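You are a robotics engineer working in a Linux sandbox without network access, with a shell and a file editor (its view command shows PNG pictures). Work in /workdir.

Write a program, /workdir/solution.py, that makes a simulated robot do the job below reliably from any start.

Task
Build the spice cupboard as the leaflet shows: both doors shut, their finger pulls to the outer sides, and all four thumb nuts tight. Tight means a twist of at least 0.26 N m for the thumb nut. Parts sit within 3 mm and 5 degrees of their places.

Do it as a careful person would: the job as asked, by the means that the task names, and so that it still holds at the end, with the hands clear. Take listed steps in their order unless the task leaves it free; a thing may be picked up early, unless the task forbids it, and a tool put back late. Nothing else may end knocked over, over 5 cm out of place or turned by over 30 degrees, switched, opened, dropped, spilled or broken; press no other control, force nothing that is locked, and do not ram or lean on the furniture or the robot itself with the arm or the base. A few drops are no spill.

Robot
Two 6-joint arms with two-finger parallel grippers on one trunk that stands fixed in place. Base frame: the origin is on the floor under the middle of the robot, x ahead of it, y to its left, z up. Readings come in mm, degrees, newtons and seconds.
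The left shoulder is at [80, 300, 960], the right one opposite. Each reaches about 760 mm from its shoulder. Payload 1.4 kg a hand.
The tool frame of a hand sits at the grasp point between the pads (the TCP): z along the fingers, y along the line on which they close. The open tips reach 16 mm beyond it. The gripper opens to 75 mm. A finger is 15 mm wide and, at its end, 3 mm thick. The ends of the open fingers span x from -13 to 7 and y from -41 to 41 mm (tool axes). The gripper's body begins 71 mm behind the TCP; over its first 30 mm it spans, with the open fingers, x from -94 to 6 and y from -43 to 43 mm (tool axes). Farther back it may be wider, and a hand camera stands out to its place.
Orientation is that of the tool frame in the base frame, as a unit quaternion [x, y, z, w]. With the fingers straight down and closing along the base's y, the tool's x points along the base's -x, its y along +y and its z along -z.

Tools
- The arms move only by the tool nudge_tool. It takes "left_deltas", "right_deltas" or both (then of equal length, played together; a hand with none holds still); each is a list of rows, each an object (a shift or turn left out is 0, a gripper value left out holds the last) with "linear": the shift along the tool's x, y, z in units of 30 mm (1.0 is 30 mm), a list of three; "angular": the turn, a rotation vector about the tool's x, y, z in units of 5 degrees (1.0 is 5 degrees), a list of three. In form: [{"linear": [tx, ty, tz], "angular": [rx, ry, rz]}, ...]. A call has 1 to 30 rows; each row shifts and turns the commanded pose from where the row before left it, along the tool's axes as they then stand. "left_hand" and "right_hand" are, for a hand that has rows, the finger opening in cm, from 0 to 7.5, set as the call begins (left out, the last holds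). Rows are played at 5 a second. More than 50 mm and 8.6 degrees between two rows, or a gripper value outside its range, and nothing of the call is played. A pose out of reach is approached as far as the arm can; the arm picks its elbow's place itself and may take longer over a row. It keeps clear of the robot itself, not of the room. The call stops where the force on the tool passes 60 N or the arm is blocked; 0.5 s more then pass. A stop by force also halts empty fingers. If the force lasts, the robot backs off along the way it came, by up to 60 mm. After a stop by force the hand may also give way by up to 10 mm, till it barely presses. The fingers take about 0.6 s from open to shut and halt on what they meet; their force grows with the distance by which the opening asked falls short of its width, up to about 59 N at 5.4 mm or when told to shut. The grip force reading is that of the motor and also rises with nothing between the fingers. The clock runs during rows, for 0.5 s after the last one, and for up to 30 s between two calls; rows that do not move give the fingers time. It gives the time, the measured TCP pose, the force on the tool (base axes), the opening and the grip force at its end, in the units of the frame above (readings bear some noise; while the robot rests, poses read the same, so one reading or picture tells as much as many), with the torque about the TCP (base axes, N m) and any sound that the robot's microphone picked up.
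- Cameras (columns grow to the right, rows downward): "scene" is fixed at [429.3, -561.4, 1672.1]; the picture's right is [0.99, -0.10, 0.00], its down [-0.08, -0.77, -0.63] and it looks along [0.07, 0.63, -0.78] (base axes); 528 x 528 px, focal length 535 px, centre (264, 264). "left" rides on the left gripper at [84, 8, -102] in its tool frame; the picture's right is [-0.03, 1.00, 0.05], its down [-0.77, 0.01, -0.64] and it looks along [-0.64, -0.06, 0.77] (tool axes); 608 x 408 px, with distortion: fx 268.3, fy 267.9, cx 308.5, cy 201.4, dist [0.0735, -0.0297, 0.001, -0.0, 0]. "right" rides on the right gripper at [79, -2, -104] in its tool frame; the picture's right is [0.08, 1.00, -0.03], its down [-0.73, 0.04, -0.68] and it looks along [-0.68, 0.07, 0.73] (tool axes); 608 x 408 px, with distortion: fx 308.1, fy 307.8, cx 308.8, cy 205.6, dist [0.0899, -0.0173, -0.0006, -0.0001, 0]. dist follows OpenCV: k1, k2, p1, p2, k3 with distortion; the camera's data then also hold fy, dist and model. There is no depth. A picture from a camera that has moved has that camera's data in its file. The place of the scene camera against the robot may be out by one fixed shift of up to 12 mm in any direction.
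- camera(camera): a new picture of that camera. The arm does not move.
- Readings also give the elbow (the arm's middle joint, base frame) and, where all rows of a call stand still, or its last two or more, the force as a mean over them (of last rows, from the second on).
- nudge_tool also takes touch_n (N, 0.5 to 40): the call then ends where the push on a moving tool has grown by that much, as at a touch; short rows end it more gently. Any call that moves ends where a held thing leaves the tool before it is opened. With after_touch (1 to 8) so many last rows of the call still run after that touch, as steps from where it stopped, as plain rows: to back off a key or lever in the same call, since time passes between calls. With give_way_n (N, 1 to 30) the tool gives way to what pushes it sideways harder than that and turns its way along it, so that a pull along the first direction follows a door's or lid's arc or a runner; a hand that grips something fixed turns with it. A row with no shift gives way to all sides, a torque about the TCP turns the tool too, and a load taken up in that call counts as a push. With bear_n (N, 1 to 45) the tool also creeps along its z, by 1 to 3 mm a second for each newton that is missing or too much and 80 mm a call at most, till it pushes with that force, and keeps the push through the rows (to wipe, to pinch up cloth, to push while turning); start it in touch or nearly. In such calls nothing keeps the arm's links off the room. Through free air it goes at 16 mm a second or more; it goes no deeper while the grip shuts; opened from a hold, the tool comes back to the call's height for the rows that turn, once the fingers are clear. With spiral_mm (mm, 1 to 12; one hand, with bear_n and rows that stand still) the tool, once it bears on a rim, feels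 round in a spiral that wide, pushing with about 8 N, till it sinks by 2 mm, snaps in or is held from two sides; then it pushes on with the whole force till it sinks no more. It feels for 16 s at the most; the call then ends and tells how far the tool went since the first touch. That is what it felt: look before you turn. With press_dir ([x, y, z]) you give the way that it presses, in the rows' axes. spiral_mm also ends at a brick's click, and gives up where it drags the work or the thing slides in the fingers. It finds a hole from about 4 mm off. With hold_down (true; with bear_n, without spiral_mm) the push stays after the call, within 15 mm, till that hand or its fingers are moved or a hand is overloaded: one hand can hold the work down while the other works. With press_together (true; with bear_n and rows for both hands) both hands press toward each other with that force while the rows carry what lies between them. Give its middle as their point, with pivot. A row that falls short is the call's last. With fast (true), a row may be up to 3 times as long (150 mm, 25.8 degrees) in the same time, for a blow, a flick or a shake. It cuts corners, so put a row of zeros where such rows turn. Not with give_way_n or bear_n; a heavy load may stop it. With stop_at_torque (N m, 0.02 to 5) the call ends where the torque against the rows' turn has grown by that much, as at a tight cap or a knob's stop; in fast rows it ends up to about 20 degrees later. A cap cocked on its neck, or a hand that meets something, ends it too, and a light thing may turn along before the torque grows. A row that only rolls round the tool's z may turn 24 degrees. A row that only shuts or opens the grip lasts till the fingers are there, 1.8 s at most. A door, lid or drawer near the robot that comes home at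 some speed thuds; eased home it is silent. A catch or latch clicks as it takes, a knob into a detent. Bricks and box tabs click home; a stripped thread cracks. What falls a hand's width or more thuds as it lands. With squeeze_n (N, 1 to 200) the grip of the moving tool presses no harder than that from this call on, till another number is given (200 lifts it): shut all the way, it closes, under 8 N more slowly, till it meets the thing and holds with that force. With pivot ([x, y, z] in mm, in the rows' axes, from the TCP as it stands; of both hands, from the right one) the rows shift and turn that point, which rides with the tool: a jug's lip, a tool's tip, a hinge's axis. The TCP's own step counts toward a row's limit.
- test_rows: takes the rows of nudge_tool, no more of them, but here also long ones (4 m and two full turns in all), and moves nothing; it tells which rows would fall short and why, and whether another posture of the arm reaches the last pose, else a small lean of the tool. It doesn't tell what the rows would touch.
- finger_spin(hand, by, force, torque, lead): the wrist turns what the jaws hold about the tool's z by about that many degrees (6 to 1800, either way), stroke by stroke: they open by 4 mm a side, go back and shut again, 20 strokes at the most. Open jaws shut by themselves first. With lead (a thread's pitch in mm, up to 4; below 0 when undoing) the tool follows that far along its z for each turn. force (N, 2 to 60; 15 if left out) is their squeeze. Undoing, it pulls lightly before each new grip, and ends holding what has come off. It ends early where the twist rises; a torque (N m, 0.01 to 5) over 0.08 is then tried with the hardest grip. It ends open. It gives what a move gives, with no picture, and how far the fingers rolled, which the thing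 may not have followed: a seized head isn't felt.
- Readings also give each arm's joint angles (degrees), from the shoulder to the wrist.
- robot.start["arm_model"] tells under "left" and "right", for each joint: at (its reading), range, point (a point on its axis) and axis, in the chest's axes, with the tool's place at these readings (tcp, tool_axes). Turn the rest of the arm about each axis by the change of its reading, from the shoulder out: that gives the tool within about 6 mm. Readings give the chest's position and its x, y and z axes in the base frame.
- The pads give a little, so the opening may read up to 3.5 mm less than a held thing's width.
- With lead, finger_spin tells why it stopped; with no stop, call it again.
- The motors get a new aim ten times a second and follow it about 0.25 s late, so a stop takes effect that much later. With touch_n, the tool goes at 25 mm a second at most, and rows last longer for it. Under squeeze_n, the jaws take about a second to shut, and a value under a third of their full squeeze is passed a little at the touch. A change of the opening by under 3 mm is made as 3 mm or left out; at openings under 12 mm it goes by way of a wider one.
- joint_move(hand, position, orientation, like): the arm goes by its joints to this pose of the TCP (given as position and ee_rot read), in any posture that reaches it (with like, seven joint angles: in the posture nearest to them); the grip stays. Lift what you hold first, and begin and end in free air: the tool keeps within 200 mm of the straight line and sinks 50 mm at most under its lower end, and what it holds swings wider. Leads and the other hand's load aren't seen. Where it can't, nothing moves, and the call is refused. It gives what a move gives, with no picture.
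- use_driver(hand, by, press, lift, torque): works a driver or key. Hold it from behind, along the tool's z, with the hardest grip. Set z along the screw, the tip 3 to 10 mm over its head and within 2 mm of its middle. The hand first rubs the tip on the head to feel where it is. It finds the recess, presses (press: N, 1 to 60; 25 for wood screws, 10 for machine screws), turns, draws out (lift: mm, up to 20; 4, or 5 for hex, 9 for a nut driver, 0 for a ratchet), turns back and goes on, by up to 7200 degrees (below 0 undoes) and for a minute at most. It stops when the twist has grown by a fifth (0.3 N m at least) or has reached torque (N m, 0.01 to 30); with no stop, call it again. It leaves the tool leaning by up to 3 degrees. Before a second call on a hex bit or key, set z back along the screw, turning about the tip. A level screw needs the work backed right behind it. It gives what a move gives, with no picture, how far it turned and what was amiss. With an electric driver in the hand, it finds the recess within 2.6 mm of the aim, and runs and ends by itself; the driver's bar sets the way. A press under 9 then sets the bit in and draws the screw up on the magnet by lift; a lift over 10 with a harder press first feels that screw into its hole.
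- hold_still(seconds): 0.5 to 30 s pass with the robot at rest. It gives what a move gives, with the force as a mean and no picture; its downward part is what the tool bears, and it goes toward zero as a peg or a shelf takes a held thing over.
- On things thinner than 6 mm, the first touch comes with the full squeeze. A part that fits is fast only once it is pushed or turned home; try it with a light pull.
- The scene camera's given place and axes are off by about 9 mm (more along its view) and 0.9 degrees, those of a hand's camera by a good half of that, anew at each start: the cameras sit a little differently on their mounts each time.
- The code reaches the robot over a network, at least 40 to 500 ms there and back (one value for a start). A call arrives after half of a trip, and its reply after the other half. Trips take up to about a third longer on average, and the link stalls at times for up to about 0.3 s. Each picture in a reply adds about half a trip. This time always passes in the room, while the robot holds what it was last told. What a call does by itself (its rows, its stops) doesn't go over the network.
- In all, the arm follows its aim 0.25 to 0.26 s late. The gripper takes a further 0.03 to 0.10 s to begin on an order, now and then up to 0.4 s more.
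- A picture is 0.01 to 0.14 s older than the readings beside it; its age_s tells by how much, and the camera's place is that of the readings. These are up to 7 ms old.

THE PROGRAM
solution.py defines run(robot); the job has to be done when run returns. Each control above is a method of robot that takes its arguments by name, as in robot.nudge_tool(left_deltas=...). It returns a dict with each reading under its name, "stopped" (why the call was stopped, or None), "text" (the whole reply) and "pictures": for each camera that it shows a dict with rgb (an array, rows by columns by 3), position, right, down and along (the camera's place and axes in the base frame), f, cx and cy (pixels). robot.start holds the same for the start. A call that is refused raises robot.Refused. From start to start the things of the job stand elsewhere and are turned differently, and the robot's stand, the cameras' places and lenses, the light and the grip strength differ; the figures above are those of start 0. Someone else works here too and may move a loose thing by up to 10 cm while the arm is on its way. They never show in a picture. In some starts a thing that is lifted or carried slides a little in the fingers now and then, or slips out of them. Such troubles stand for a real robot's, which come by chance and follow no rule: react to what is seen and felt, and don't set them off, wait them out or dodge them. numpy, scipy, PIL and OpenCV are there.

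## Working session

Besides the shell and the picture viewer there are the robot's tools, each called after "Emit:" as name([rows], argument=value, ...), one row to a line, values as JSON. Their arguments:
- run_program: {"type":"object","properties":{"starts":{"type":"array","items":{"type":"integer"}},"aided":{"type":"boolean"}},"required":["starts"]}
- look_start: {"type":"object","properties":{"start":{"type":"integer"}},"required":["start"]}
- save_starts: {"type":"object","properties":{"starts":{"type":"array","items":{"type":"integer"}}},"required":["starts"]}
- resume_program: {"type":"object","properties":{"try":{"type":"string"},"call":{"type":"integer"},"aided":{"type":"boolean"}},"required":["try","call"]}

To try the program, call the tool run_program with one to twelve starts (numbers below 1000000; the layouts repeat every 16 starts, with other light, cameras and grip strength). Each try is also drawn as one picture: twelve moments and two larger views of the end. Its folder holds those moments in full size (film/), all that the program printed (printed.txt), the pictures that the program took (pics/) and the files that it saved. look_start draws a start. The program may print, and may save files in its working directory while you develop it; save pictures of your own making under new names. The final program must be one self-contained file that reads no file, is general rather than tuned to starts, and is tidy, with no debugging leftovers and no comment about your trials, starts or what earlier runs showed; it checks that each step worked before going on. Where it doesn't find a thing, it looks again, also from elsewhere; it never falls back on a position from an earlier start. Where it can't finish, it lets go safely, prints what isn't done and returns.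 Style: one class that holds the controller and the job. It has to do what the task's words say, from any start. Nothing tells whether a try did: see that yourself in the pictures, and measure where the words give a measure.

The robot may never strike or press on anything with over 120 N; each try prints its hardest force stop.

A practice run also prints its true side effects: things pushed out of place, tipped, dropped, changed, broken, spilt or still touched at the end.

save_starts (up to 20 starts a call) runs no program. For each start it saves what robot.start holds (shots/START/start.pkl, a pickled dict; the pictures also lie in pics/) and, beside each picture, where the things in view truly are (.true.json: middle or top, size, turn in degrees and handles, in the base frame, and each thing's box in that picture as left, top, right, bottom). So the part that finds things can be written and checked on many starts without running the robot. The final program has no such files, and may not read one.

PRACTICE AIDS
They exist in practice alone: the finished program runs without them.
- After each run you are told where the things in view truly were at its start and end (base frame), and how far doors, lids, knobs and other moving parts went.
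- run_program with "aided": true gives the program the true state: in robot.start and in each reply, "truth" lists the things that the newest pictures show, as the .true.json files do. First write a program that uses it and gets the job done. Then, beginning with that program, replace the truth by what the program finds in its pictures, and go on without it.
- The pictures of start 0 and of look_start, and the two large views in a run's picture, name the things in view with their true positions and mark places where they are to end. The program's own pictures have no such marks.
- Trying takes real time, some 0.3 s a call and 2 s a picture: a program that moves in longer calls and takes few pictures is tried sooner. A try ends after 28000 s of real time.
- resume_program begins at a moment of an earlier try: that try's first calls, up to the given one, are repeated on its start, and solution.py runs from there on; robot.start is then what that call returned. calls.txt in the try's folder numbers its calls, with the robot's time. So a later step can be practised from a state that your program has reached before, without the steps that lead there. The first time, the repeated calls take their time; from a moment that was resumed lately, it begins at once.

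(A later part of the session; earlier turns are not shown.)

Emit:
run_program(starts=[117,125,126,129,130,134,136,143,137], aided=true)

```text
start 117: the program ran to its end; ended at 3916 s after 1864 calls; force stops 0; side effects: sc nut1 was dropped, not set down; picture: runs/024_start117/film.png
truly, at the start (base frame, mm): double track middle [375.0, 255.0, 746.0], turned -71.0 degrees; short plank middle [225.0, 440.0, 777.0], turned -167.0 degrees; short plank middle [235.0, 398.0, 777.0], turned -167.0 degrees; short plank middle [245.0, 357.0, 777.0], turned -167.0 degrees; notched shelf middle [330.0, 126.0, 753.0], turned 115.0 degrees; short plank middle [255.0, 316.0, 777.0], turned -167.0 degrees; long plank middle [340.0, 505.0, 777.0], turned 118.0 degrees; long plank middle [380.0, 526.0, 777.0], turned 118.0 degrees; cabinet top middle [564.0, -101.0, 770.0], turned -70.0 degrees; sliding door middle [205.0, 525.0, 811.0], turned 13.0 degrees; sliding door middle [215.0, 484.0, 811.0], turned 13.0 degrees; corner post middle [414.0, -70.0, 815.0], turned -70.0 degrees; hanging rail middle [583.0, 545.0, 754.0], turned -21.0 degrees; corner post middle [433.0, -126.0, 815.0], turned 109.0 degrees; corner post middle [453.0, -181.0, 815.0], turned 21.0 degrees; corner post middle [472.0, -236.0, 815.0], turned 109.0 degrees
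truly, at the end (base frame, mm): double track middle [441.0, 193.0, 772.0], turned -76.0 degrees; short plank middle [520.0, 89.0, 870.0], turned -166.0 degrees; short plank middle [520.0, 89.0, 797.0], turned -166.0 degrees; notched shelf middle [498.0, 209.0, 842.0], turned -76.0 degrees; cabinet top middle [490.0, 206.0, 911.0], turned -76.0 degrees; sliding door middle [426.0, 247.0, 835.0], turned -76.0 degrees; sliding door middle [457.0, 141.0, 835.0], turned 104.0 degrees; hanging rail middle [540.0, 219.0, 926.0], turned -76.0 degrees; corner post middle [569.0, 102.0, 832.0], turned 105.0 degrees; corner post middle [410.0, 312.0, 832.0], turned 104.0 degrees; corner post middle [470.0, 76.0, 832.0], turned 104.0 degrees; thumb nut middle [508.0, 337.0, 921.0], turned 140.0 degrees; thumb nut middle [568.0, 102.0, 921.0], turned 111.0 degrees; thumb nut middle [410.0, 311.0, 918.0], turned -2.0 degrees; long plank holder middle [359.0, 515.0, 751.0], turned -62.0 degrees; cabinet base middle [489.0, 207.0, 838.0], turned -76.0 degrees

start 125: the program ran to its end; ended at 3075 s after 1247 calls; force stops 0; side effects: none; picture: runs/024_start125/film.png
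truly, at the start (base frame, mm): double track middle [520.0, 395.0, 738.0], turned -86.0 degrees; short plank middle [251.0, 387.0, 768.0], turned -166.0 degrees; short plank middle [260.0, 348.0, 768.0], turned -166.0 degrees; short plank middle [269.0, 309.0, 768.0], turned -166.0 degrees; notched shelf middle [304.0, -39.0, 745.0], turned 109.0 degrees; short plank middle [279.0, 269.0, 768.0], turned -166.0 degrees; long plank middle [393.0, 342.0, 768.0], turned 110.0 degrees; long plank middle [433.0, 356.0, 768.0], turned 110.0 degrees; cabinet top middle [690.0, -284.0, 762.0], turned -122.0 degrees; sliding door middle [231.0, 469.0, 800.0], turned 14.0 degrees; sliding door middle [240.0, 429.0, 800.0], turned 14.0 degrees; corner post middle [419.0, -202.0, 804.0], turned 7.0 degrees; hanging rail middle [668.0, 434.0, 746.0], turned 68.0 degrees; corner post middle [427.0, -257.0, 804.0], turned 98.0 degrees; corner post middle [435.0, -312.0, 804.0], turned -174.0 degrees; corner post middle [444.0, -367.0, 804.0], turned 98.0 degrees
truly, at the end (base frame, mm): double track middle [451.0, 48.0, 763.0], turned -79.0 degrees; short plank middle [519.0, -56.0, 856.0], turned -169.0 degrees; short plank middle [519.0, -56.0, 787.0], turned 11.0 degrees; cabinet top middle [498.0, 57.0, 895.0], turned -79.0 degrees; sliding door middle [439.0, 100.0, 823.0], turned -79.0 degrees; sliding door middle [463.0, -3.0, 823.0], turned 101.0 degrees; hanging rail middle [545.0, 66.0, 909.0], turned -79.0 degrees; corner post middle [429.0, 162.0, 820.0], turned 101.0 degrees; corner post middle [567.0, -46.0, 820.0], turned -169.0 degrees; corner post middle [472.0, -65.0, 820.0], turned -169.0 degrees; thumb nut middle [523.0, 180.0, 905.0], turned 137.0 degrees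; thumb nut middle [567.0, -46.0, 905.0], turned 51.0 degrees; thumb nut middle [428.0, 162.0, 902.0], turned -90.0 degrees; thumb nut middle [473.0, -65.0, 902.0], turned -61.0 degrees; plank holder middle [255.0, 367.0, 743.0], turned -76.0 degrees; long plank holder middle [412.0, 349.0, 743.0], turned -70.0 degrees

start 126: the program ran to its end; ended at 1544 s after 709 calls; force stops 0; side effects: none; picture: runs/024_start126/film.png
truly, at the start (base frame, mm): double track middle [445.0, 610.0, 743.0], turned -77.0 degrees; short plank middle [242.0, 521.0, 773.0], turned -153.0 degrees; short plank middle [261.0, 484.0, 773.0], turned 26.0 degrees; short plank middle [279.0, 447.0, 773.0], turned -153.0 degrees; notched shelf middle [315.0, 158.0, 749.0], turned 109.0 degrees; short plank middle [298.0, 411.0, 773.0], turned -153.0 degrees; long plank middle [369.0, 504.0, 773.0], turned 121.0 degrees; long plank middle [406.0, 526.0, 773.0], turned 121.0 degrees; cabinet top middle [679.0, -56.0, 764.0], turned -164.0 degrees; sliding door middle [204.0, 597.0, 806.0], turned 27.0 degrees; sliding door middle [222.0, 560.0, 806.0], turned 27.0 degrees; corner post middle [467.0, -25.0, 810.0], turned 98.0 degrees; hanging rail middle [578.0, 625.0, 750.0], turned 79.0 degrees; corner post middle [475.0, -82.0, 810.0], turned 98.0 degrees; corner post middle [483.0, -138.0, 810.0], turned 98.0 degrees; corner post middle [491.0, -194.0, 810.0], turned 98.0 degrees
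truly, at the end (base frame, mm): double track middle [448.0, 244.0, 768.0], turned 104.0 degrees; short plank middle [524.0, 142.0, 793.0], turned -166.0 degrees; short plank middle [261.0, 484.0, 773.0], turned 26.0 degrees; short plank middle [279.0, 447.0, 773.0], turned -153.0 degrees; notched shelf middle [503.0, 257.0, 836.0], turned -76.0 degrees; short plank middle [465.0, 369.0, 793.0], turned -165.0 degrees; long plank middle [425.0, 419.0, 754.0], turned -153.0 degrees; cabinet top middle [679.0, -56.0, 764.0], turned -164.0 degrees; sliding door middle [204.0, 597.0, 806.0], turned 27.0 degrees; sliding door middle [222.0, 560.0, 806.0], turned 27.0 degrees; corner post middle [513.0, 382.0, 827.0], turned 105.0 degrees; hanging rail middle [580.0, 626.0, 750.0], turned 80.0 degrees; corner post middle [418.0, 357.0, 827.0], turned -166.0 degrees; corner post middle [572.0, 154.0, 827.0], turned -166.0 degrees; corner post middle [476.0, 129.0, 827.0], turned 105.0 degrees; thumb nut middle [403.0, -24.0, 764.0], turned -93.0 degrees

start 129: the program ran to its end; ended at 2999 s after 1245 calls; force stops 0; side effects: none; picture: runs/024_start129/film.png
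truly, at the start (base frame, mm): double track middle [600.0, 339.0, 731.0], turned -90.0 degrees; short plank middle [358.0, 383.0, 763.0], turned 175.0 degrees; short plank middle [355.0, 339.0, 763.0], turned 175.0 degrees; short plank middle [351.0, 295.0, 763.0], turned 175.0 degrees; notched shelf middle [334.0, 3.0, 738.0], turned 95.0 degrees; short plank middle [347.0, 251.0, 763.0], turned 175.0 degrees; long plank middle [482.0, 362.0, 763.0], turned 74.0 degrees; long plank middle [527.0, 349.0, 763.0], turned 74.0 degrees; cabinet top middle [611.0, -419.0, 755.0], turned 64.0 degrees; sliding door middle [366.0, 475.0, 799.0], turned -5.0 degrees; sliding door middle [362.0, 431.0, 799.0], turned -5.0 degrees; corner post middle [496.0, -224.0, 803.0], turned 73.0 degrees; hanging rail middle [641.0, 341.0, 739.0], turned -91.0 degrees; corner post middle [481.0, -283.0, 803.0], turned 76.0 degrees; corner post middle [466.0, -342.0, 803.0], turned 76.0 degrees; corner post middle [451.0, -401.0, 803.0], turned 76.0 degrees
truly, at the end (base frame, mm): double track middle [464.0, 9.0, 758.0], turned 87.0 degrees; short plank middle [523.0, 132.0, 784.0], turned 177.0 degrees; short plank middle [510.0, -121.0, 860.0], turned 177.0 degrees; notched shelf middle [526.0, 5.0, 831.0], turned -93.0 degrees; short plank middle [510.0, -120.0, 784.0], turned -3.0 degrees; cabinet top middle [517.0, 5.0, 903.0], turned -93.0 degrees; sliding door middle [464.0, 66.0, 823.0], turned -93.0 degrees; sliding door middle [464.0, -47.0, 823.0], turned 87.0 degrees; corner post middle [575.0, 129.0, 821.0], turned 88.0 degrees; hanging rail middle [571.0, 3.0, 918.0], turned -93.0 degrees; corner post middle [563.0, -123.0, 821.0], turned 89.0 degrees; corner post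 middle [471.0, 135.0, 821.0], turned 177.0 degrees; corner post middle [458.0, -118.0, 821.0], turned 178.0 degrees; thumb nut middle [575.0, 129.0, 913.0], turned 108.0 degrees; thumb nut middle [563.0, -123.0, 913.0], turned -155.0 degrees; thumb nut middle [470.0, 134.0, 910.0], turned -100.0 degrees

start 130: the program ran to its end; ended at 2460 s after 1154 calls; force stops 0; side effects: sc base tipped; sc shelf is still touched; picture: runs/024_start130/film.png
truly, at the start (base frame, mm): double track middle [738.0, 419.0, 745.0], turned -53.0 degrees; short plank middle [326.0, 416.0, 775.0], turned -170.0 degrees; short plank middle [333.0, 376.0, 775.0], turned -170.0 degrees; short plank middle [340.0, 336.0, 775.0], turned -170.0 degrees; notched shelf middle [367.0, 77.0, 752.0], turned 78.0 degrees; short plank middle [346.0, 295.0, 775.0], turned -170.0 degrees; long plank middle [470.0, 433.0, 775.0], turned 97.0 degrees; long plank middle [513.0, 438.0, 775.0], turned 97.0 degrees; cabinet top middle [594.0, -208.0, 767.0], turned -74.0 degrees; sliding door middle [312.0, 500.0, 809.0], turned 10.0 degrees; sliding door middle [319.0, 460.0, 809.0], turned 10.0 degrees; corner post middle [416.0, -161.0, 812.0], turned 102.0 degrees; hanging rail middle [590.0, 403.0, 753.0], turned -79.0 degrees; corner post middle [428.0, -216.0, 812.0], turned 15.0 degrees; corner post middle [440.0, -271.0, 812.0], turned 14.0 degrees; corner post middle [452.0, -326.0, 812.0], turned 102.0 degrees
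truly, at the end (base frame, mm): notched shelf middle [594.0, 102.0, 971.0], turned -81.0 degrees; short plank middle [682.0, -82.0, 744.0], turned 83.0 degrees; long plank middle [469.0, 433.0, 775.0], turned 97.0 degrees; long plank middle [635.0, 106.0, 769.0], turned 95.0 degrees; cabinet top middle [594.0, -208.0, 767.0], turned -74.0 degrees; sliding door middle [312.0, 500.0, 809.0], turned 10.0 degrees; sliding door middle [319.0, 460.0, 809.0], turned 10.0 degrees; corner post middle [650.0, 225.0, 770.0], turned 1.0 degrees; hanging rail middle [590.0, 403.0, 753.0], turned -79.0 degrees; corner post middle [675.0, -7.0, 770.0], turned -168.0 degrees; corner post middle [636.0, 224.0, 866.0], turned 97.0 degrees; corner post middle [663.0, -9.0, 866.0], turned 97.0 degrees; thumb nut middle [340.0, -162.0, 767.0], turned -165.0 degrees; thumb nut middle [351.0, -234.0, 767.0], turned -91.0 degrees; thumb nut middle [387.0, -278.0, 767.0], turned -80.0 degrees; thumb nut middle [392.0, -357.0, 767.0], turned -33.0 degrees

start 134: the program ran to its end; ended at 2251 s after 1113 calls; force stops 0; side effects: sc rail was dropped, not set down; picture: runs/024_start134/film.png
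truly, at the start (base frame, mm): double track middle [595.0, 362.0, 732.0], turned -85.0 degrees; short plank middle [397.0, 376.0, 764.0], turned -177.0 degrees; short plank middle [399.0, 332.0, 764.0], turned -177.0 degrees; short plank middle [402.0, 288.0, 764.0], turned -177.0 degrees; notched shelf middle [382.0, 72.0, 739.0], turned -99.0 degrees; short plank middle [404.0, 245.0, 764.0], turned -177.0 degrees; long plank middle [497.0, 352.0, 764.0], turned 91.0 degrees; long plank middle [543.0, 352.0, 764.0], turned 91.0 degrees; cabinet top middle [674.0, -325.0, 757.0], turned -83.0 degrees; sliding door middle [392.0, 467.0, 800.0], turned 3.0 degrees; sliding door middle [394.0, 423.0, 800.0], turned 3.0 degrees; corner post middle [470.0, -175.0, 804.0], turned 85.0 degrees; hanging rail middle [653.0, 358.0, 740.0], turned -85.0 degrees; corner post middle [464.0, -235.0, 804.0], turned 85.0 degrees; corner post middle [459.0, -296.0, 804.0], turned 85.0 degrees; corner post middle [454.0, -356.0, 804.0], turned -92.0 degrees
truly, at the end (base frame, mm): double track middle [517.0, 17.0, 759.0], turned 93.0 degrees; short plank middle [561.0, 146.0, 860.0], turned -176.0 degrees; short plank middle [577.0, -104.0, 860.0], turned 4.0 degrees; short plank middle [561.0, 146.0, 785.0], turned -176.0 degrees; notched shelf middle [578.0, 21.0, 831.0], turned -86.0 degrees; short plank middle [576.0, -105.0, 785.0], turned -177.0 degrees; cabinet top middle [570.0, 20.0, 903.0], turned -86.0 degrees; sliding door middle [512.0, 74.0, 824.0], turned -87.0 degrees; sliding door middle [524.0, -39.0, 824.0], turned 94.0 degrees; corner post middle [613.0, 149.0, 821.0], turned 94.0 degrees; hanging rail middle [690.0, 24.0, 740.0], turned -88.0 degrees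; corner post middle [629.0, -101.0, 821.0], turned 95.0 degrees; corner post middle [509.0, 143.0, 821.0], turned -177.0 degrees; corner post middle [525.0, -108.0, 821.0], turned -87.0 degrees; thumb nut middle [394.0, -160.0, 755.0], turned 15.0 degrees; thumb nut middle [387.0, -247.0, 755.0], turned -82.0 degrees

start 136: the program ran to its end; ended at 3009 s after 1267 calls; force stops 0; side effects: none; picture: runs/024_start136/film.png
truly, at the start (base frame, mm): double track middle [647.0, 297.0, 732.0], turned -92.0 degrees; short plank middle [416.0, 301.0, 761.0], turned 173.0 degrees; short plank middle [421.0, 261.0, 761.0], turned 173.0 degrees; short plank middle [417.0, 222.0, 761.0], turned 173.0 degrees; notched shelf middle [385.0, 7.0, 738.0], turned -93.0 degrees; short plank middle [412.0, 183.0, 761.0], turned 173.0 degrees; long plank middle [523.0, 290.0, 761.0], turned 86.0 degrees; long plank middle [564.0, 287.0, 761.0], turned 86.0 degrees; cabinet top middle [662.0, -407.0, 751.0], turned 63.0 degrees; sliding door middle [435.0, 382.0, 793.0], turned -7.0 degrees; sliding door middle [430.0, 343.0, 793.0], turned -7.0 degrees; corner post middle [362.0, -187.0, 797.0], turned 91.0 degrees; hanging rail middle [697.0, 215.0, 739.0], turned -111.0 degrees; corner post middle [363.0, -241.0, 797.0], turned 91.0 degrees; corner post middle [364.0, -296.0, 797.0], turned 91.0 degrees; corner post middle [364.0, -350.0, 797.0], turned 91.0 degrees
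truly, at the end (base frame, mm): double track middle [485.0, -1.0, 756.0], turned -102.0 degrees; short plank middle [507.0, -122.0, 847.0], turned 168.0 degrees; notched shelf middle [539.0, -13.0, 821.0], turned -102.0 degrees; short plank middle [507.0, -122.0, 780.0], turned 168.0 degrees; cabinet top middle [531.0, -12.0, 886.0], turned -102.0 degrees; sliding door middle [493.0, 50.0, 815.0], turned -102.0 degrees; sliding door middle [476.0, -51.0, 815.0], turned 78.0 degrees; hanging rail middle [578.0, -22.0, 900.0], turned -102.0 degrees; corner post middle [553.0, -131.0, 812.0], turned -10.0 degrees; corner post middle [508.0, 109.0, 812.0], turned 168.0 degrees; corner post middle [461.0, -112.0, 812.0], turned 168.0 degrees; thumb nut middle [600.0, 89.0, 895.0], turned -159.0 degrees; thumb nut middle [553.0, -132.0, 895.0], turned -144.0 degrees; thumb nut middle [508.0, 109.0, 892.0], turned -165.0 degrees; thumb nut middle [461.0, -112.0, 892.0], turned 142.0 degrees; polish sprayer middle [363.0, -556.0, 786.0], turned -117.0 degrees

start 143: the program ran to its end; ended at 3208 s after 1247 calls; force stops 0; side effects: none; picture: runs/024_start143/film.png
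truly, at the start (base frame, mm): double track middle [512.0, 427.0, 727.0], turned -79.0 degrees; short plank middle [276.0, 383.0, 760.0], turned -173.0 degrees; short plank middle [281.0, 339.0, 760.0], turned -173.0 degrees; short plank middle [286.0, 295.0, 760.0], turned -173.0 degrees; notched shelf middle [318.0, 56.0, 734.0], turned -87.0 degrees; short plank middle [292.0, 251.0, 760.0], turned -173.0 degrees; long plank middle [383.0, 401.0, 760.0], turned 92.0 degrees; long plank middle [430.0, 403.0, 760.0], turned 92.0 degrees; cabinet top middle [722.0, -285.0, 749.0], turned 115.0 degrees; sliding door middle [265.0, 475.0, 796.0], turned 7.0 degrees; sliding door middle [271.0, 431.0, 796.0], turned 7.0 degrees; corner post middle [503.0, -121.0, 800.0], turned 106.0 degrees; hanging rail middle [575.0, 420.0, 735.0], turned 96.0 degrees; corner post middle [521.0, -180.0, 800.0], turned 106.0 degrees; corner post middle [538.0, -239.0, 800.0], turned 106.0 degrees; corner post middle [556.0, -298.0, 800.0], turned 106.0 degrees
truly, at the end (base frame, mm): double track middle [444.0, 71.0, 754.0], turned 97.0 degrees; short plank middle [481.0, 204.0, 857.0], turned 7.0 degrees; notched shelf middle [506.0, 79.0, 827.0], turned -83.0 degrees; cabinet top middle [498.0, 78.0, 900.0], turned -83.0 degrees; sliding door middle [436.0, 129.0, 820.0], turned -83.0 degrees; sliding door middle [455.0, 15.0, 820.0], turned 97.0 degrees; corner post middle [533.0, 211.0, 817.0], turned 9.0 degrees; hanging rail middle [551.0, 84.0, 916.0], turned -83.0 degrees; corner post middle [428.0, 198.0, 817.0], turned -173.0 degrees; corner post middle [460.0, -55.0, 817.0], turned -83.0 degrees; thumb nut middle [533.0, 211.0, 910.0], turned 71.0 degrees; thumb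 nut middle [565.0, -41.0, 910.0], turned 138.0 degrees; thumb nut middle [428.0, 198.0, 907.0], turned 73.0 degrees; thumb nut middle [460.0, -54.0, 907.0], turned -84.0 degrees; plank holder middle [278.0, 361.0, 732.0], turned -84.0 degrees; long plank holder middle [406.0, 402.0, 732.0], turned -88.0 degrees

start 137: the program ran to its end; ended at 2789 s after 1181 calls; force stops 0; side effects: none; picture: runs/024_start137/film.png
truly, at the start (base frame, mm): double track middle [518.0, 365.0, 743.0], turned -89.0 degrees; short plank middle [272.0, 388.0, 772.0], turned -166.0 degrees; short plank middle [282.0, 350.0, 772.0], turned -166.0 degrees; short plank middle [292.0, 312.0, 772.0], turned -166.0 degrees; notched shelf middle [312.0, 41.0, 749.0], turned -86.0 degrees; short plank middle [302.0, 274.0, 772.0], turned -166.0 degrees; long plank middle [386.0, 347.0, 772.0], turned 115.0 degrees; long plank middle [424.0, 364.0, 772.0], turned 115.0 degrees; cabinet top middle [618.0, -348.0, 764.0], turned 52.0 degrees; sliding door middle [252.0, 468.0, 804.0], turned 14.0 degrees; sliding door middle [262.0, 430.0, 804.0], turned 14.0 degrees; corner post middle [391.0, -202.0, 808.0], turned 94.0 degrees; hanging rail middle [634.0, 406.0, 750.0], turned -62.0 degrees; corner post middle [394.0, -256.0, 808.0], turned 94.0 degrees; corner post middle [398.0, -311.0, 808.0], turned 94.0 degrees; corner post middle [402.0, -365.0, 808.0], turned 94.0 degrees
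truly, at the end (base frame, mm): double track middle [446.0, 44.0, 767.0], turned -82.0 degrees; short plank middle [509.0, -62.0, 858.0], turned -172.0 degrees; notched shelf middle [501.0, 51.0, 832.0], turned -82.0 degrees; short plank middle [509.0, -61.0, 791.0], turned 8.0 degrees; cabinet top middle [493.0, 51.0, 897.0], turned -82.0 degrees; sliding door middle [438.0, 94.0, 826.0], turned -82.0 degrees; sliding door middle [457.0, -6.0, 826.0], turned 98.0 degrees; hanging rail middle [540.0, 57.0, 911.0], turned -82.0 degrees; corner post middle [430.0, 156.0, 823.0], turned 98.0 degrees; corner post middle [462.0, -68.0, 823.0], turned 98.0 degrees; corner post middle [555.0, -55.0, 823.0], turned 98.0 degrees; thumb nut middle [523.0, 169.0, 906.0], turned 58.0 degrees; thumb nut middle [555.0, -54.0, 906.0], turned -137.0 degrees; thumb nut middle [430.0, 156.0, 903.0], turned 24.0 degrees; thumb nut middle [462.0, -68.0, 903.0], turned -50.0 degrees; plank holder middle [277.0, 369.0, 748.0], turned -75.0 degrees
```

```bash
cd /workdir && for s in 117 126 130 134; do echo "== $s"; cat runs/024_start$s/printed.txt | tail -5; python sm.py 024_$s | sed 's/ m0\.[0-7]//g; s/ T\[[^]]*\]//g' | cut -c1-420 | tail -14; done
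```

```text
== 117
024_start117 | 0pos@39 l e9 | 1pos@70 l <slid 15> e8 | 2pos@118 l e9 | 3pos@160 r e10 | 4lon@188 l e8 | 5sho@219 l > e6 | 6sho@262 l e10 | 7tra@297 l > e7 <feel 5> | 8she@353 l+6 e7 | 9lon@386 l e6 | 10sho@423 l > e10 | 11sho@469 l > > e9 | 12doo@521 l e-1 e-2 e8 <shut -1.8> | 13doo@569 l e7 <shut 0.8> | 14top@600 l-6 e10 | 15rai@635 l e8 | 16nut@670 l <slid 18> <slid 16> <slid 13> <hover False 17> <slid 20> <slid 35
   RuntimeError: no nut was found END [1864 3915s cpu416]
== 126
024_start126 | 0pos@39 l e8 <feel 1> | 1pos@76 l e9 <feel 2> | 2pos@114 l e9 | 3pos@149 l e9 | 4lon@182 l !193:stopped {193 long plank has slipped out of fing} l <slid 15> > > e7 | 5sho@273 l e-1 e8 | 6sho@311 l e9 | 7tra@337 l {345 track has moved away} {395 no track was found} {439 no track was found} l-6 e8 | 8she@487 l <slid 9> e7 | 9lon@526 l {528 long plank is not seen where it sh} l {581 long plank is out of r
   RuntimeError: the long plank is out of reach END [709 1543s cpu192]
== 130
024_start130 | 0pos@39 l e6 | 1pos@78 l e3 e8 | 2pos@117 l e8 | 3pos@152 r e10 <feel 2> <feel 1> <feel 1> | 4lon@195 l > e5 | 5sho@246 l > e5 | 6sho@290 l e11 | 7tra@325 l-12 e8 | 8she@377 l-12 !391:stopped {391 shelf has slipped out of fingers} {443 no shelf was found} {489 no shelf was found} {535 no shelf was found} {581 no shelf was found} {627 no shelf was found} l <slid 39> e6 e8 e6 e10 e7 e4 e6 e7 {897 shelf d
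   RuntimeError: the shelf does not go in END [1154 2460s cpu363]
== 134
024_start134 | 0pos@39 l e1 e2 e2 e3 e7 | 1pos@100 r e7 | 2pos@136 l e7 <feel 2> | 3pos@173 r e9 | 4lon@206 l > > e6 | 5sho@271 l > e7 | 6sho@315 l e7 | 7tra@353 l+6 e-0 e7 | 8she@406 l e13 | 9lon@440 l > e5 <feel 6> | 10sho@491 l > e9 | 11sho@533 l e7 | 12doo@567 l > > e8 <shut -2.0> | 13doo@628 l e5 <shut 0.4> | 14top@657 r-12 > > e7 | 15rai@712 l-24 e8 e-3 <hover True 13> e6 <feel 12> <feel 13> <feel 15> minf {799
   RuntimeError: no rail was found END [1113 2250s cpu269]
```

```bash
cd /workdir && cat src/50_job.py
```

```text
    # ------------------------------------------------------------ handling

    def make_way(self, hand, tools):
        """Announces where a hand will go, and has the other arm leave if it is too near."""
        for arm in self.arms.values():
            arm.ahead = []
        ahead = np.array([self.within_reach(hand, tool) for tool in tools])
        if self.clearance(hand, ahead, 40, self.other_arm(hand), self.arms[hand].load, 40.0).min() < 35:
            self.park(OTHER[hand])
        self.arms[hand].ahead = list(ahead)

    def lowest(self, part):
        return min(tips[:, 2].min() for _, tips in self.blocks(part))

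    def take(self, hand, part, k, lean=0.0):
        """Shuts the fingers on a part that rests somewhere or that the other hand holds."""
        arm, g = self.arms[hand], self.grasps(part)
        _, opening, bite = self.leaning(part, k, lean)

        def tool(back):
            return self.leaning(part, k, lean)[0] @ shift(0, 0, -back)

        self.travel(hand, self.within_reach(hand, tool(70)), opening)
        if self.look(hand, part) is False:
            self.miss(part, "is not seen where it should be")
        for back in (32, 0):
            self.settle(hand, shift(0, 0, 5 * abs(lean)) @ tool(back), within=1.5, tries=3)
            if self.look(hand, part) is False:
                self.let_go(hand, part, opening)
                self.miss(part, "has moved away")
        self.settle(hand, tool(0), within=1.0, tries=3)
        off = six_of(inverse(self.where(hand)) @ tool(0)) * (1, 0, 1, 0, 1, 0)
        if abs(lean) > 10 * DEG:
            self.glide(hand, [shift(0, 0, -12 * abs(lean)) @ tool(0)], shake=True)
        self.grip(hand, 0, rest=3, squeeze_n=200)
        self.say('gripped', arm.opening, g.width[k], off)
        if not max(0.7, g.width[k] - 4) < arm.opening < g.width[k] + 3 + 12 * abs(lean):
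            self.let_go(hand, part, max(opening, arm.opening + 10))
            self.miss(part, "did not come between the fingers")
        arm.load, arm.firm, self.arms[OTHER[hand]].load = part, g.fits[k], None
        self.attach(part, hand, shift(0, 0, 0.7 * (g.depth[k] - bite)) @ motion(off) @ inverse(g.tools[k]), np.zeros(6))
        self.doubt(part, np.array((1, 0.3, 1, 0.7, 1.5, 0.7)) * (1 + 4 * abs(lean)))

    def miss(self, part, what):
        """Gives up a step, and marks a loose part to be looked for."""
        if not part.placed and not self.in_hand(part):
            self.strays.append(part)
        raise RuntimeError(f"the {part.kind} {what}")

    def let_go(self, hand, part, opening):
        """Opens the fingers and draws them off a part by the clearest straight way. Wide open, they may tip first."""
        self.arms[hand].load = None
        self.grip(hand, opening, rest=2)
        T, steps, around, ways = self.where(hand), np.linspace(6, 60, 10), self.obstacles(part) + self.other_arm(hand), []
        wanted = self.clearance(hand, self.joints(hand)[None], opening, around, most=2.0) - 0.5
        for tip, slant in itertools.product(spread(18 * (opening > 60), 6) * DEG, spread(80, 10) * DEG):
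            finger = shift(0, np.sign(tip) * opening / 2, 5)
            tipped = T @ finger @ turn(0, np.linspace(0, -tip, 5)[1:]) @ inverse(finger)
            q, room = self.reach(hand, np.r_[tipped, tipped[-1] @ shift(steps * np.sin(slant), 0, -steps * np.cos(slant))])
            gap, own = (self.clearance(hand, q, opening, blocks) for blocks in (around, self.blocks(part)))
            merit = np.cumsum((gap - wanted).clip(None, 0) + own.clip(None, 0) * (opening < 60) + room.clip(None, 0) / DEG)
            merit += 0.2 * np.minimum(gap, own) + 10 * own.clip(2, 8) + 0.2 * np.arange(len(q))
            last = 6 + merit[6:].argmax()
            ways.append((merit[last] - abs(slant) - 10 * abs(tip) - 7 * bool(tip), q[0 if tip else 4:last + 1]))
            self.note_way(ways[-1][0], tip, slant, gap[:last + 1], room[:last + 1])
        self.drive(hand, max(ways, key=lambda way: way[0])[1])
        self.arms[hand].ahead = []

    def lift(self, hand, rise):
        self.glide(hand, [shift(0, 0, rise) @ self.where(hand)], stride=8)

    def grab(self, plan):
        self.say('PLAN', plan.part.kind, plan.hand, plan.cost, plan.k, plan.lean / DEG)
        if plan.cost == np.inf:
            self.miss(plan.part, "is out of reach")
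        self.make_way(plan.hand, self.leaning(plan.part, plan.k, plan.lean)[0] @ shift(0, 0, (-70, 0)))
        if not plan.part.placed:
            self.doubt(plan.part, (2, 2, 0.5, 0.3, 0.3, 1))
        self.take(plan.hand, plan.part, plan.k, plan.lean)

    def pick_up(self, plan):
        rested = self.lowest(plan.part)
        self.grab(plan)
        self.lift(plan.hand, 34 + max(0, rested - self.lowest(plan.part)))

    def hand_over(self, giver, costs):
        """Passes a load into the other hand, by the cheapest grasp for which the arms can meet."""
        part, opening = self.arms[giver].load, self.arms[giver].opening + 10
        for k in sorted(np.flatnonzero(costs < np.inf), key=costs.item)[:20]:
            q = self.meeting(giver, k)
            if q is not None:
                self.make_way(giver, [forward(giver, q)])
                self.travel(giver, q)
                self.arms[giver].ahead, planned = [], self.held(giver)
                self.size_up(OTHER[giver], part, self.grasps(part).foot[[k], :3, 3], 1.5)
                self.say('PASS', k, costs[k], self.slid(giver, planned))
                if self.slid(giver, planned) < 6:
                    self.take(OTHER[giver], part, k)
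                    self.let_go(giver, part, opening)
                return
        raise RuntimeError(f"the {part.kind} cannot be passed to the other hand")

    def slid(self, hand, held):
        """How far the load has been seen to move in the fingers since it was held so."""
        points = FITS[self.arms[hand].load.kind].points
        return np.linalg.norm(carry(held @ inverse(self.held(hand)), points) - points, axis=1).max()

    def on_bench(self, part, poses):
        """In which of these poses a part lies among the other things, where there is sure to be bench."""
        tips = box_corners(part.shape.bounds * self.scale)
        inner = carry(poses, (tips + tips.mean(0)) / 2)[..., :2]
        return (inner @ self.bench_edges[:, :2].T + self.bench_edges[:, 2]).max((1, 2)) < 0

    def resting_places(self, hand, part, held, opening, onto=None, keep_free=()):
        """Tool poses that lay a part on a free spot of the bench or of a loose board; the roomiest first."""
        spots = box((-18, 30), 70, np.pi) if onto else box((220, 720), 650, np.pi)
        x, y, yaw = self.rng.uniform(*spots, (4000 if onto else 30000, 3)).T
        rests = turn(1, self.rng.choice((-0.5, 0.5), len(x)) * np.pi * (part.kind in RACK_PLAY))
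        low = carry(rests, box_corners(part.shape.bounds * self.scale))[..., 2].min(1)
        poses = self.where(onto or "bench") @ shift(x, y, BOARD * self.scale * bool(onto) + 3 - low) @ turn(2, yaw) @ rests
        poses, around = poses[self.on_bench(part, poses)], self.obstacles(part, onto)[1:] + list(keep_free)
        poses = poses[self.reach(hand, poses @ held)[1] > 3 * DEG]
        poses = poses[self.gap(self.body_beads(part), poses, self.obstacles(part)) > 1]
        q = backward(hand, poses @ held)
        gap = np.minimum(self.gap(self.body_beads(part), poses, around), self.clearance(hand, q, opening + 14, around))
        gap[self.clearance(hand, q, opening + 14, self.obstacles(part)) < 2] = 0
        self.say('SET DOWN', hand, len(gap), (gap > 4).sum(), gap.max(initial=0))
        return poses[sorted(np.flatnonzero(gap > 4), key=lambda k: effort(q[k], UPRIGHT) / 100 - gap[k])] @ held

    def set_down(self, hand, onto=None, keep_free=()):
        arm = self.arms[hand]
        for tool in self.resting_places(hand, arm.load, self.held(hand), arm.opening, onto, keep_free)[:5]:
            self.make_way(hand, [tool])
            if self.travel(hand, self.within_reach(hand, shift(0, 0, 32) @ tool), insist=False):
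                for height in (5, -3):
                    self.settle(hand, shift(0, 0, height) @ tool, within=1.5, tries=2)
                self.leave_on(arm.load, onto or "bench")
                return self.let_go(hand, arm.load, arm.opening + 10)
        raise RuntimeError(f"there is no room to lay the {arm.load.kind} down")

    def lane(self, part, ignored=()):
        """Shifts that slide a far part toward the nearer shoulder, as far as there is room."""
        spot, T, balls = self.middle(part), self.where(part), self.body_beads(part)
        out, lanes = (spot - shoulder(nearer_hand(spot)))[:2], []
        for angle in np.arctan2(*out[::-1]) + spread(30, 10) * DEG:
            pulls = np.outer(np.arange(0, 300, 10), (-np.cos(angle), -np.sin(angle)))
            far, lane = np.linalg.norm(out + pulls, axis=1), shift(*pulls.T, 0)
            gap = self.gap(balls, lane @ T, self.obstacles(part, *ignored)[1:])
            count = max(1, np.cumprod((far > HANDY) & (gap >= min(10, gap[0])) & self.on_bench(part, lane @ T)).sum())
            lanes.append((far[count - 1] + 4 * count, lane[:count]))
        return min(lanes, key=lambda option: option[0])[1]

    def drag(self, part, lane):
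        """Slides a part along the lane with the shut fingertips pressed on it or, if it is narrow, hooked behind it."""
        T, hand, leans = self.where(part), nearer_hand(self.middle(part)), np.arange(30, 70, 6) * DEG
        top = T @ shift(0, 0, part.shape.bulk[0, 1, 2] * self.scale + 3) @ turn(2, np.pi * (T[:3, 0] @ lane[-1, :3, 3] > 0))
        top, ways = top @ shift(14 * (part.kind == "track"), 0, 0), []
        for askew, roll in itertools.product(spread(45, 15) * DEG, (np.pi / 2, -np.pi / 2)):
            tools = lane[:, None] @ top @ turn(2, askew) @ turn(1, -leans) @ turn(2, roll) @ FINGERS_DOWN @ shift(0, 0, -16)
            tried = shift(0, 0, (0, 35)) @ tools.reshape(-1, 1, 4, 4)
            cost = self.strain(hand, tried, np.zeros(len(tried)), self.obstacles(part)).reshape(len(lane), -1) + leans ** 2 + askew ** 2
            count = np.cumprod(cost.min(1) < np.inf).sum()
            ways.append((cost.min(1)[:count].sum() - 9 * count, tools[np.arange(count), cost.argmin(1)[:count]]))
        tools = min(ways, key=lambda way: way[0])[1]
        self.say('DRAG', lane[-1, :3, 3], np.arccos(-tools[:, 2, 2]) / DEG)
        if len(tools) > 1:
            self.make_way(hand, tools)
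            self.travel(hand, self.within_reach(hand, shift(0, 0, 35) @ tools[0]), 0)
            if self.look(hand, part) is not False:
                tools = self.where(part) @ inverse(T) @ tools
                self.settle(hand, shift(0, 0, 5) @ tools[0], within=2.0, tries=3)
                self.glide(hand, shift(0, 0, -12) @ np.r_[tools, lane[1] @ tools[-1:]], stride=7, tremble=0.4)
                self.lift(hand, 50)
                part.pose = lane[len(tools) - 1] @ part.pose
        self.refind(part)

    def lay_away(self, part, onto, keep_free):
        """Moves a loose part out of the way, with the hand that has more room for it. Tells whether it could."""
        g, options = self.grasps(part), [(0, None)]
        for hand in SIDE:
            plan = self.best_pick([part], {hand: g.cost, OTHER[hand]: g.cost + np.inf})
            if plan.sure:
                options.append((len(self.resting_places(hand, part, g.tools[plan.k], g.width[plan.k], onto, keep_free)), plan))
        plan = max(options, key=lambda option: option[0])[1]
        if plan:
            self.pick_up(plan)
            self.set_down(plan.hand, onto, keep_free)
        return bool(plan)

    def make_room(self, part, onward):
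        """Drags a far part nearer, or first lays away what is in the way. Tells whether there was anything to do."""
        others = [body for body in self.bodies if self.state(body) == "loose" and body is not part]
        lane, pose = self.lane(part), part.pose
        part.pose = lane[-1] @ pose
        enough, part.pose = self.best_pick([part], onward).sure, pose
        needed = [block(box(45, 25, 5) + part.shape.bounds * self.scale, T) for T in self.lane(part, others) @ self.where(part)]
        for other in sorted(others, key=lambda body: body.parent is not part) * (not enough):
            board = next((body for body in others if body.kind == "shelf" and other.kind != "shelf"), None)
            if self.gap(self.body_beads(other), self.where(other)[None], needed)[0] < 0 and self.lay_away(other, board, needed):
                return True
        if len(lane) > 1:
            self.drag(part, lane)
        return len(lane) > 1

    def fetch(self, kind, place):
        """Has a part of this kind in a hand. Gives what each grasp of it costs from there to its place."""
        for hand, arm in self.arms.items():
            if arm.load and arm.load.kind != kind:
                self.set_down(hand)
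        onward = self.prospects(self.spares(kind)[0], place)
        if not any(arm.load for arm in self.arms.values()):
            for left in range(4, -1, -1):
                plan = self.best_pick(self.spares(kind), onward)
                if plan.sure or plan.part.parent != "bench" or not (left and self.make_room(plan.part, onward)):
                    break
            self.pick_up(plan)
        return onward

    # ------------------------------------------------------------ fitting

    def station(self, way, height):
        """Where a part is to be at this height over its place. A door goes in ajar."""
        return self.raised(way.part, way.place, height, way.lean) @ shift(0, -DOOR_AJAR * (way.part.kind == "door"), 0)

    def offsets(self, part, pose):
        """How far the engaging points of a part are from where this pose has them, along the base's axes."""
        points = FITS[part.kind].points * self.scale
        return (carry(self.where(part), points) - carry(pose, points)) @ self.where(self.base)[:3, :3]

    def height(self, way):
        return self.offsets(way.part, self.station(way, 0))[:, 2].max()

    def astray(self, way):
        """How far the load is beside the line that it is to go down; a door may be anywhere along its groove."""
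        return np.abs(self.offsets(way.part, self.station(way, 0))[:, :2 - (way.part.kind == "door")]).max()

    def clear_height(self, way):
        """How far over its place a part is free to move sideways."""
        return ((FITS["door"].entry if way.part.kind == "door" else ROD_TOP) - way.place[2, 3]) * self.scale

    def enter(self, hand, way):
        """Brings the load over its place and tries it in a few times. Tells whether it has engaged."""
        part, other, door, clear = way.part, OTHER[hand], way.part.kind == "door", self.clear_height(way)
        entry, points = (FITS[part.kind].entry - way.place[2, 3]) * self.scale, FITS[part.kind].points * self.scale

        def tool(height):
            return self.station(way, height) @ self.held(hand)

        above = shift(*-45 * self.where(self.base)[:3, 0]) @ tool(clear + 14) if door else tool(clear + 26)
        self.make_way(hand, [above, tool(entry), tool((entry + way.end) / 2), tool(way.end), tool(way.end) @ shift(0, 0, -60)])
        self.travel(hand, self.within_reach(hand, above))
        planned = self.held(hand)
        self.look(hand)
        if self.size_up(other, part, points, 0.8) is False or self.slid(hand, planned) > 6:
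            self.say('NOTE slid %.0f' % self.slid(hand, planned))
            return False
        planned = self.held(hand)
        self.settle(hand, self.station(way, clear + 7), part, points, within=2.0, tries=3)
        for attempt in range(6):
            aside = shift(0.5 * ((attempt + 1) // 2) * (-1) ** attempt, self.rng.normal(0, 0.2 * attempt), 0)
            hover = self.station(way, entry + 3.5) @ aside
            self.settle(hand, hover, part, points, within=1.5, tries=1)
            self.look(hand)
            seen = self.look(other, part) if attempt % 2 else self.size_up(other, part, points, 0.5)
            if seen is False or self.slid(hand, planned) > 4:
                self.say('NOTE hover', seen, '%.0f' % self.slid(hand, planned))
                break
            self.settle(hand, self.station(way, entry + 3.5) @ aside, part, points, within=0.9, tries=4)
            self.report(hand, part, way.place, 'hover')
            self.glide(hand, [self.station(way, entry - 9) @ aside @ self.held(hand)], stride=2.5, tremble=0.5, shake=True)
            seen = self.height(way) < entry - 2.5 and self.look(other, part) is not False
            self.report(hand, part, way.place, 'ENTRY %d %.1f' % (attempt, entry - self.height(way)))
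            if seen and self.height(way) < entry - 4 and self.astray(way) < 3:
                return True
            self.lift(hand, entry + 6 - self.height(way))
        return False

    def back_out(self, hand, way):
        """Lifts a load clear that has not gone in, and doubts what it was guided by."""
        self.lift(hand, max(1, self.clear_height(way) + 26 - self.offsets(way.part, self.station(way, 0))[:, 2].min()))
        self.doubt(way.part, (3, 0.5, 3, 0.5, 2, 0.5))
        self.doubt(self.base, (1.5, 1.5, 0.7, 0.1, 0.1, 0.4))

    def feel(self, hand, goal, radius):
        """Presses the load toward a pose while it circles and turns a little, so that it finds its way."""
        lever = max(35.0, np.abs(FITS[self.arms[hand].load.kind].points).max())
        t, phase = np.linspace(0, 1, 46), self.rng.uniform(0, 2 * np.pi, 2)
        r = radius * np.minimum(t / 0.7, 1) * np.minimum((1 - t) / 0.1, 1)
        poses = goal @ shift(r * np.cos(20 * t + phase[0]), r * np.sin(20 * t + phase[0]), 0)
        poses = poses @ turn(2, r / lever * np.sin(31 * t + phase[1]))
        self.drive(hand, backward(hand, poses @ self.held(hand)), tremble=0.7, shake=True)

    def shut(self, hand, way):
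        """Slides the held door into its post, leaning it toward the middle of the slot."""
        home = self.raised(way.part, way.place, 0)
        for share in (0.6, 1.2, 0.2, 1.8):
            inward = shift(*self.where(self.base)[:3, 0] * -share * (way.place[0, 3] + ROD_X))
            self.glide(hand, inward @ home @ shift(0, (-DOOR_AJAR, 6), -1) @ self.held(hand), stride=2, tremble=0.6, shake=True)
            self.look(OTHER[hand], way.part)
            self.say('NOTE shut', '%.1f' % self.offsets(way.part, home)[0, 1])
            if (inverse(home) @ self.where(way.part))[1, 3] > -2:
                return

    def lower(self, hand, way):
        """Takes an engaged load down to its place and lets go. Tells whether it stayed engaged."""
        part, home = way.part, way.end == 0
        self.glide(hand, [self.station(way, way.end - 4 * home) @ self.held(hand)], stride=7, tremble=0.5, shake=True)
        self.say('ASTRAY', self.astray(way))
        if self.astray(way) > 7 and not part.placed:
            return False
        for radius in (2.0, 3.0, 4.0):
            self.say('HEIGHT', self.height(way), way.end)
            if self.height(way) < way.end + (1.3 if home and part.kind == "post" else 4.5):
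                break
            self.say('NOTE feel %.0f' % (self.height(way) - way.end))
            self.feel(hand, self.station(way, way.end - 3 * radius * home), radius)
        if part.kind == "door":
            self.shut(hand, way)
        self.report(hand, part, way.place, 'down')
        self.glide(hand, [self.where(hand)])
        self.leave_on(part, self.base)
        self.let_go(hand, part, self.arms[hand].opening + 8)
        self.seat(part, way.place)
        return True

    def seat(self, part, place):
        """Expects a part at its place."""
        part.placed = True
        spreads = (0.5, 2.5, 1, 0.3, 2, 0.5) if part.kind == "door" else (0.5, 0.5, 1.5, 0.5, 0.7, 1)
        self.attach(part, self.base, self.sized(place), spreads)

    def mount(self, kind, place):
        """Gets one part of this kind to its place, and gives that part."""
        onward = self.fetch(kind, place)
        for rounds in range(9):
            hand, arm = next(item for item in self.arms.items() if item[1].load)
            part, way = arm.load, self.best_fit(hand, place)
            costs = np.where(self.passable(part, hand, [self.held(hand)], [arm.opening])[0], onward[OTHER[hand]], np.inf)
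            self.say('WAY', hand, way.cost, way.lean / DEG, way.end, costs.min())
            if way.cost < np.inf and way.cost + 20 * (not arm.firm) < costs.min() + PASS_COST + rounds / 2:
                self.redraw(part, way.twin)
                if self.enter(hand, way) and self.lower(hand, way):
                    return part
                self.back_out(hand, way)
            else:
                self.hand_over(hand, costs)
        raise RuntimeError(f"the {kind} does not go in")

    def misfit(self, part, place):
        """How far a fitted part is seen to be from its place, as a share of what is allowed."""
        points, views = (FITS[part.kind].points + UP * part.shape.bounds[1] * 0.7) * self.scale, []
        for moving in (False, True, True):
            for hand in SIDE:
                self.seat(part, place)
                self.watch(hand, part, points) if moving else self.look(hand, part)
                views += self.fixed(self.views[-1:])
            self.seat(part, place)
            seen = self.follow(views, part)
            off = np.abs(self.offsets(part, self.raised(part, place, 0)).mean(0) / SEAT_LIMITS).max() if seen else np.inf
            self.report('left', part, place, 'SEAT %s %.2f' % (seen, self.unsure(part, points)))
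            sure = self.P[part.index[2], part.index[2]] < 0.6 ** 2 and self.unsure(part, points) < 0.7
            if off < 1 and sure and self.match(views, [part]).quality > 0.72:
                break
        return off

    def check_seat(self, part, place):
        """Sees that a part sits right; if it does not, takes it again and works it home."""
        for left in (2, 1, 0):
            off = self.misfit(part, place)
            self.say('MISFIT', part.kind, off)
            if off == np.inf:
                part.placed = False
                self.miss(part, "has not stayed at its place")
            if off < (1.0 if left and part.kind != "nut" else 1.6):
                return
            if left:
                plan = self.best_pick([part])
                self.grab(plan)
                self.lower(plan.hand, Record(part=part, place=place, lean=0.0, end=0.0))
        raise RuntimeError(f"the {part.kind} does not sit right")

    # ------------------------------------------------------------ screwing

    def stroke(self, nut, seat):
        """The hand and the tool poses for the longest clockwise stroke about a nut's seat, with the elbow well bent."""
        g, options, obstacles = self.grasps(nut), [], self.obstacles(nut)
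        around = shift(*seat) @ turn(2, -np.arange(0, 720, 7.5) * DEG)
        for hand, k in itertools.product(SIDE, np.flatnonzero(g.fits[:len(HOLDS["nut"])])):
            tools = around @ g.tools[k]
            free = self.strain(hand, tools[:, None], np.full(len(tools), g.width[k] + 10), obstacles, -0.7) < np.inf
            for bent, worth in ((50, 1.0), (40, 0.6), (0, 0.3)):
                steady = free & (backward(hand, tools)[:, 2] > bent * DEG)
                for first, end in np.flatnonzero(np.diff(np.r_[0, steady, 0])).reshape(-1, 2):
                    spare = max(0, end - first - 25) // 2
                    options.append((worth * min(end - first - 2, 23) / (1 + g.cost[k]), hand, tools[first + spare:end - spare]))
        best = max(options, key=lambda option: option[0], default=(0,))
        if best[0] <= 0:
            raise RuntimeError("there is no room to turn a nut")
        return best[1:]

    def twist(self, hand, seat):
        """The torque on a hand about the upright through a seat."""
        lever = (self.where(hand)[:3, 3] - seat) / 1000
        return (self.reply[hand + "_ft_torque"] + np.cross(lever, self.reply[hand + "_ft_force"]))[2]

    def tighten(self, hand, seat, sweep):
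        """Turns a nut on in small steps with the hardest grip. Gives the greatest twist that it took."""
        self.grip(hand, 0, rest=2, squeeze_n=200)
        start, most = self.where(hand), 0.0
        for angle in np.arange(2.5, min(sweep, 50), 2.5):
            self.glide(hand, [shift(*seat) @ turn(2, -angle * DEG) @ shift(*-seat) @ start])
            most = max(most, self.twist(hand, seat))
            self.say('TWIST', angle, heading(self.where(hand) @ inverse(start)) / DEG, self.reply[hand + "_ft_torque"], self.reply[hand + "_ft_force"], self.twist(hand, seat))
            if most > TIGHT or angle > 17 and most < 0.22:
                break
        self.glide(hand, [self.where(hand)])
        return most

    def screw(self, step):
        """Runs a nut down stroke by stroke with a light grip, and tightens it."""
        nut, seated = step.part, shift(0, 0, -THREAD) @ step.place
        seat = self.raised(nut, seated, 0)[:3, 3]
        self.seat(nut, shift(0, 0, max(0, THREAD - step.turns)) @ seated)
        hand, tools = self.stroke(nut, seat + 1.5 * UP)
        width, sweep = self.grasps(nut).width[0], 7.5 * (len(tools) - 1)
        self.say('SCREW', hand, sweep, np.arccos(-tools[0][2, 2]) / DEG)
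        self.make_way(hand, np.r_[tools[::3], tools[-1:], tools[:1] @ shift(0, 0, -50)])
        self.travel(hand, self.within_reach(hand, tools[0] @ shift(0, 0, -45)), width + 10)
        for back in (32, 19):
            self.look(hand, nut)
            self.settle(hand, shift(0, 0, 3) @ tools[0] @ shift(0, 0, -back), within=1.5, tries=3)
        limit, twists_met = max(THREAD + 5, step.turns + 2), []
        while step.turns < limit and self.settle(hand, tools[0], within=2.4, tries=3) < 3.5:
            self.grip(hand, 0, squeeze_n=12)
            if self.arms[hand].opening < width - 6:
                break
            free = self.drive(hand, backward(hand, shift(0, 0, -2) @ tools)) and self.twist(hand, seat) < 0.15
            step.turns += sweep / 360
            self.say('STROKE', self.arms[hand].opening, self.reply[hand + "_ft_torque"], self.reply[hand + "_ft_force"], six_of(inverse(tools[-1]) @ self.where(hand)) / [1, 1, 1, DEG, DEG, DEG])
            self.grip(hand, width + 10)
            self.drive(hand, backward(hand, np.r_[shift(0, 0, 7) @ tools[::-1], tools[:1]]))
            if step.turns > THREAD + (0.8 if free else -0.8) and self.settle(hand, tools[0], within=1.2, tries=3) < 3.5:
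                twists_met.append(self.tighten(hand, seat, sweep))
                self.say('NOTE tight %.1f %.2f' % (step.turns, twists_met[-1]))
                if max(twists_met) > (TIGHT if len(twists_met) < 3 else TIGHT_ENOUGH):
                    self.seat(nut, seated)
                    return self.let_go(hand, nut, width + 10)
                self.grip(hand, width + 10)
                self.glide(hand, shift(0, 0, 5) @ tools[:1])
        self.let_go(hand, nut, width + 10)
        raise RuntimeError("a nut does not get tight")

    # ------------------------------------------------------------ the job

    def spares(self, kind):
        """The loose parts of a kind; looks for one if none is known."""
        return [body for body in self.bodies if body.kind == kind and not body.placed] or [self.search_for(kind)]

    def persist(self, action, step):
        """Tries something again where it goes wrong, after looking for what has gone astray."""
        for left in range(7, -1, -1):
            try:
                while self.strays:
                    self.refind(self.strays.pop())
                return action(step)
            except self.troubles as trouble:
                self.say('TROUBLE', trouble)
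                if not left:
                    raise

    def install(self, step):
        if not (step.part and step.part.placed):
            step.part = self.mount(step.kind, step.place)
        self.check_seat(step.part, step.place)

    def carry_out(self, step):
        self.persist(self.install, step)
        if step.kind == "nut":
            self.checkpoint('nut on')
            self.persist(self.screw, step)
        step.done = True

    def withdraw(self):
        """Lays down what is still held, and takes the hands away from the work."""
        for hand in sorted(SIDE, key=lambda hand: bool(self.arms[hand].load)):
            try:
                if self.arms[hand].load:
                    self.set_down(hand)
                self.park(hand)
            except self.troubles as trouble:
                print(f"The {hand} hand stays where it is: {trouble}.")

    def build(self):
        try:
            self.survey()
            for step in self.steps:
                self.carry_out(step)
            for step in self.steps:
                if step.kind == "door" and self.misfit(step.part, step.place) > 1.3:
                    step.done = False
        except self.troubles as trouble:
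            print(f"Stopped: {trouble}.")
        self.withdraw()
        left = [step.kind for step in self.steps if not step.done]
        print("Not done: " + ", ".join(left) + "." if left else "The cupboard is built.")


def run(robot):
    CupboardBuilder(robot).build()
```

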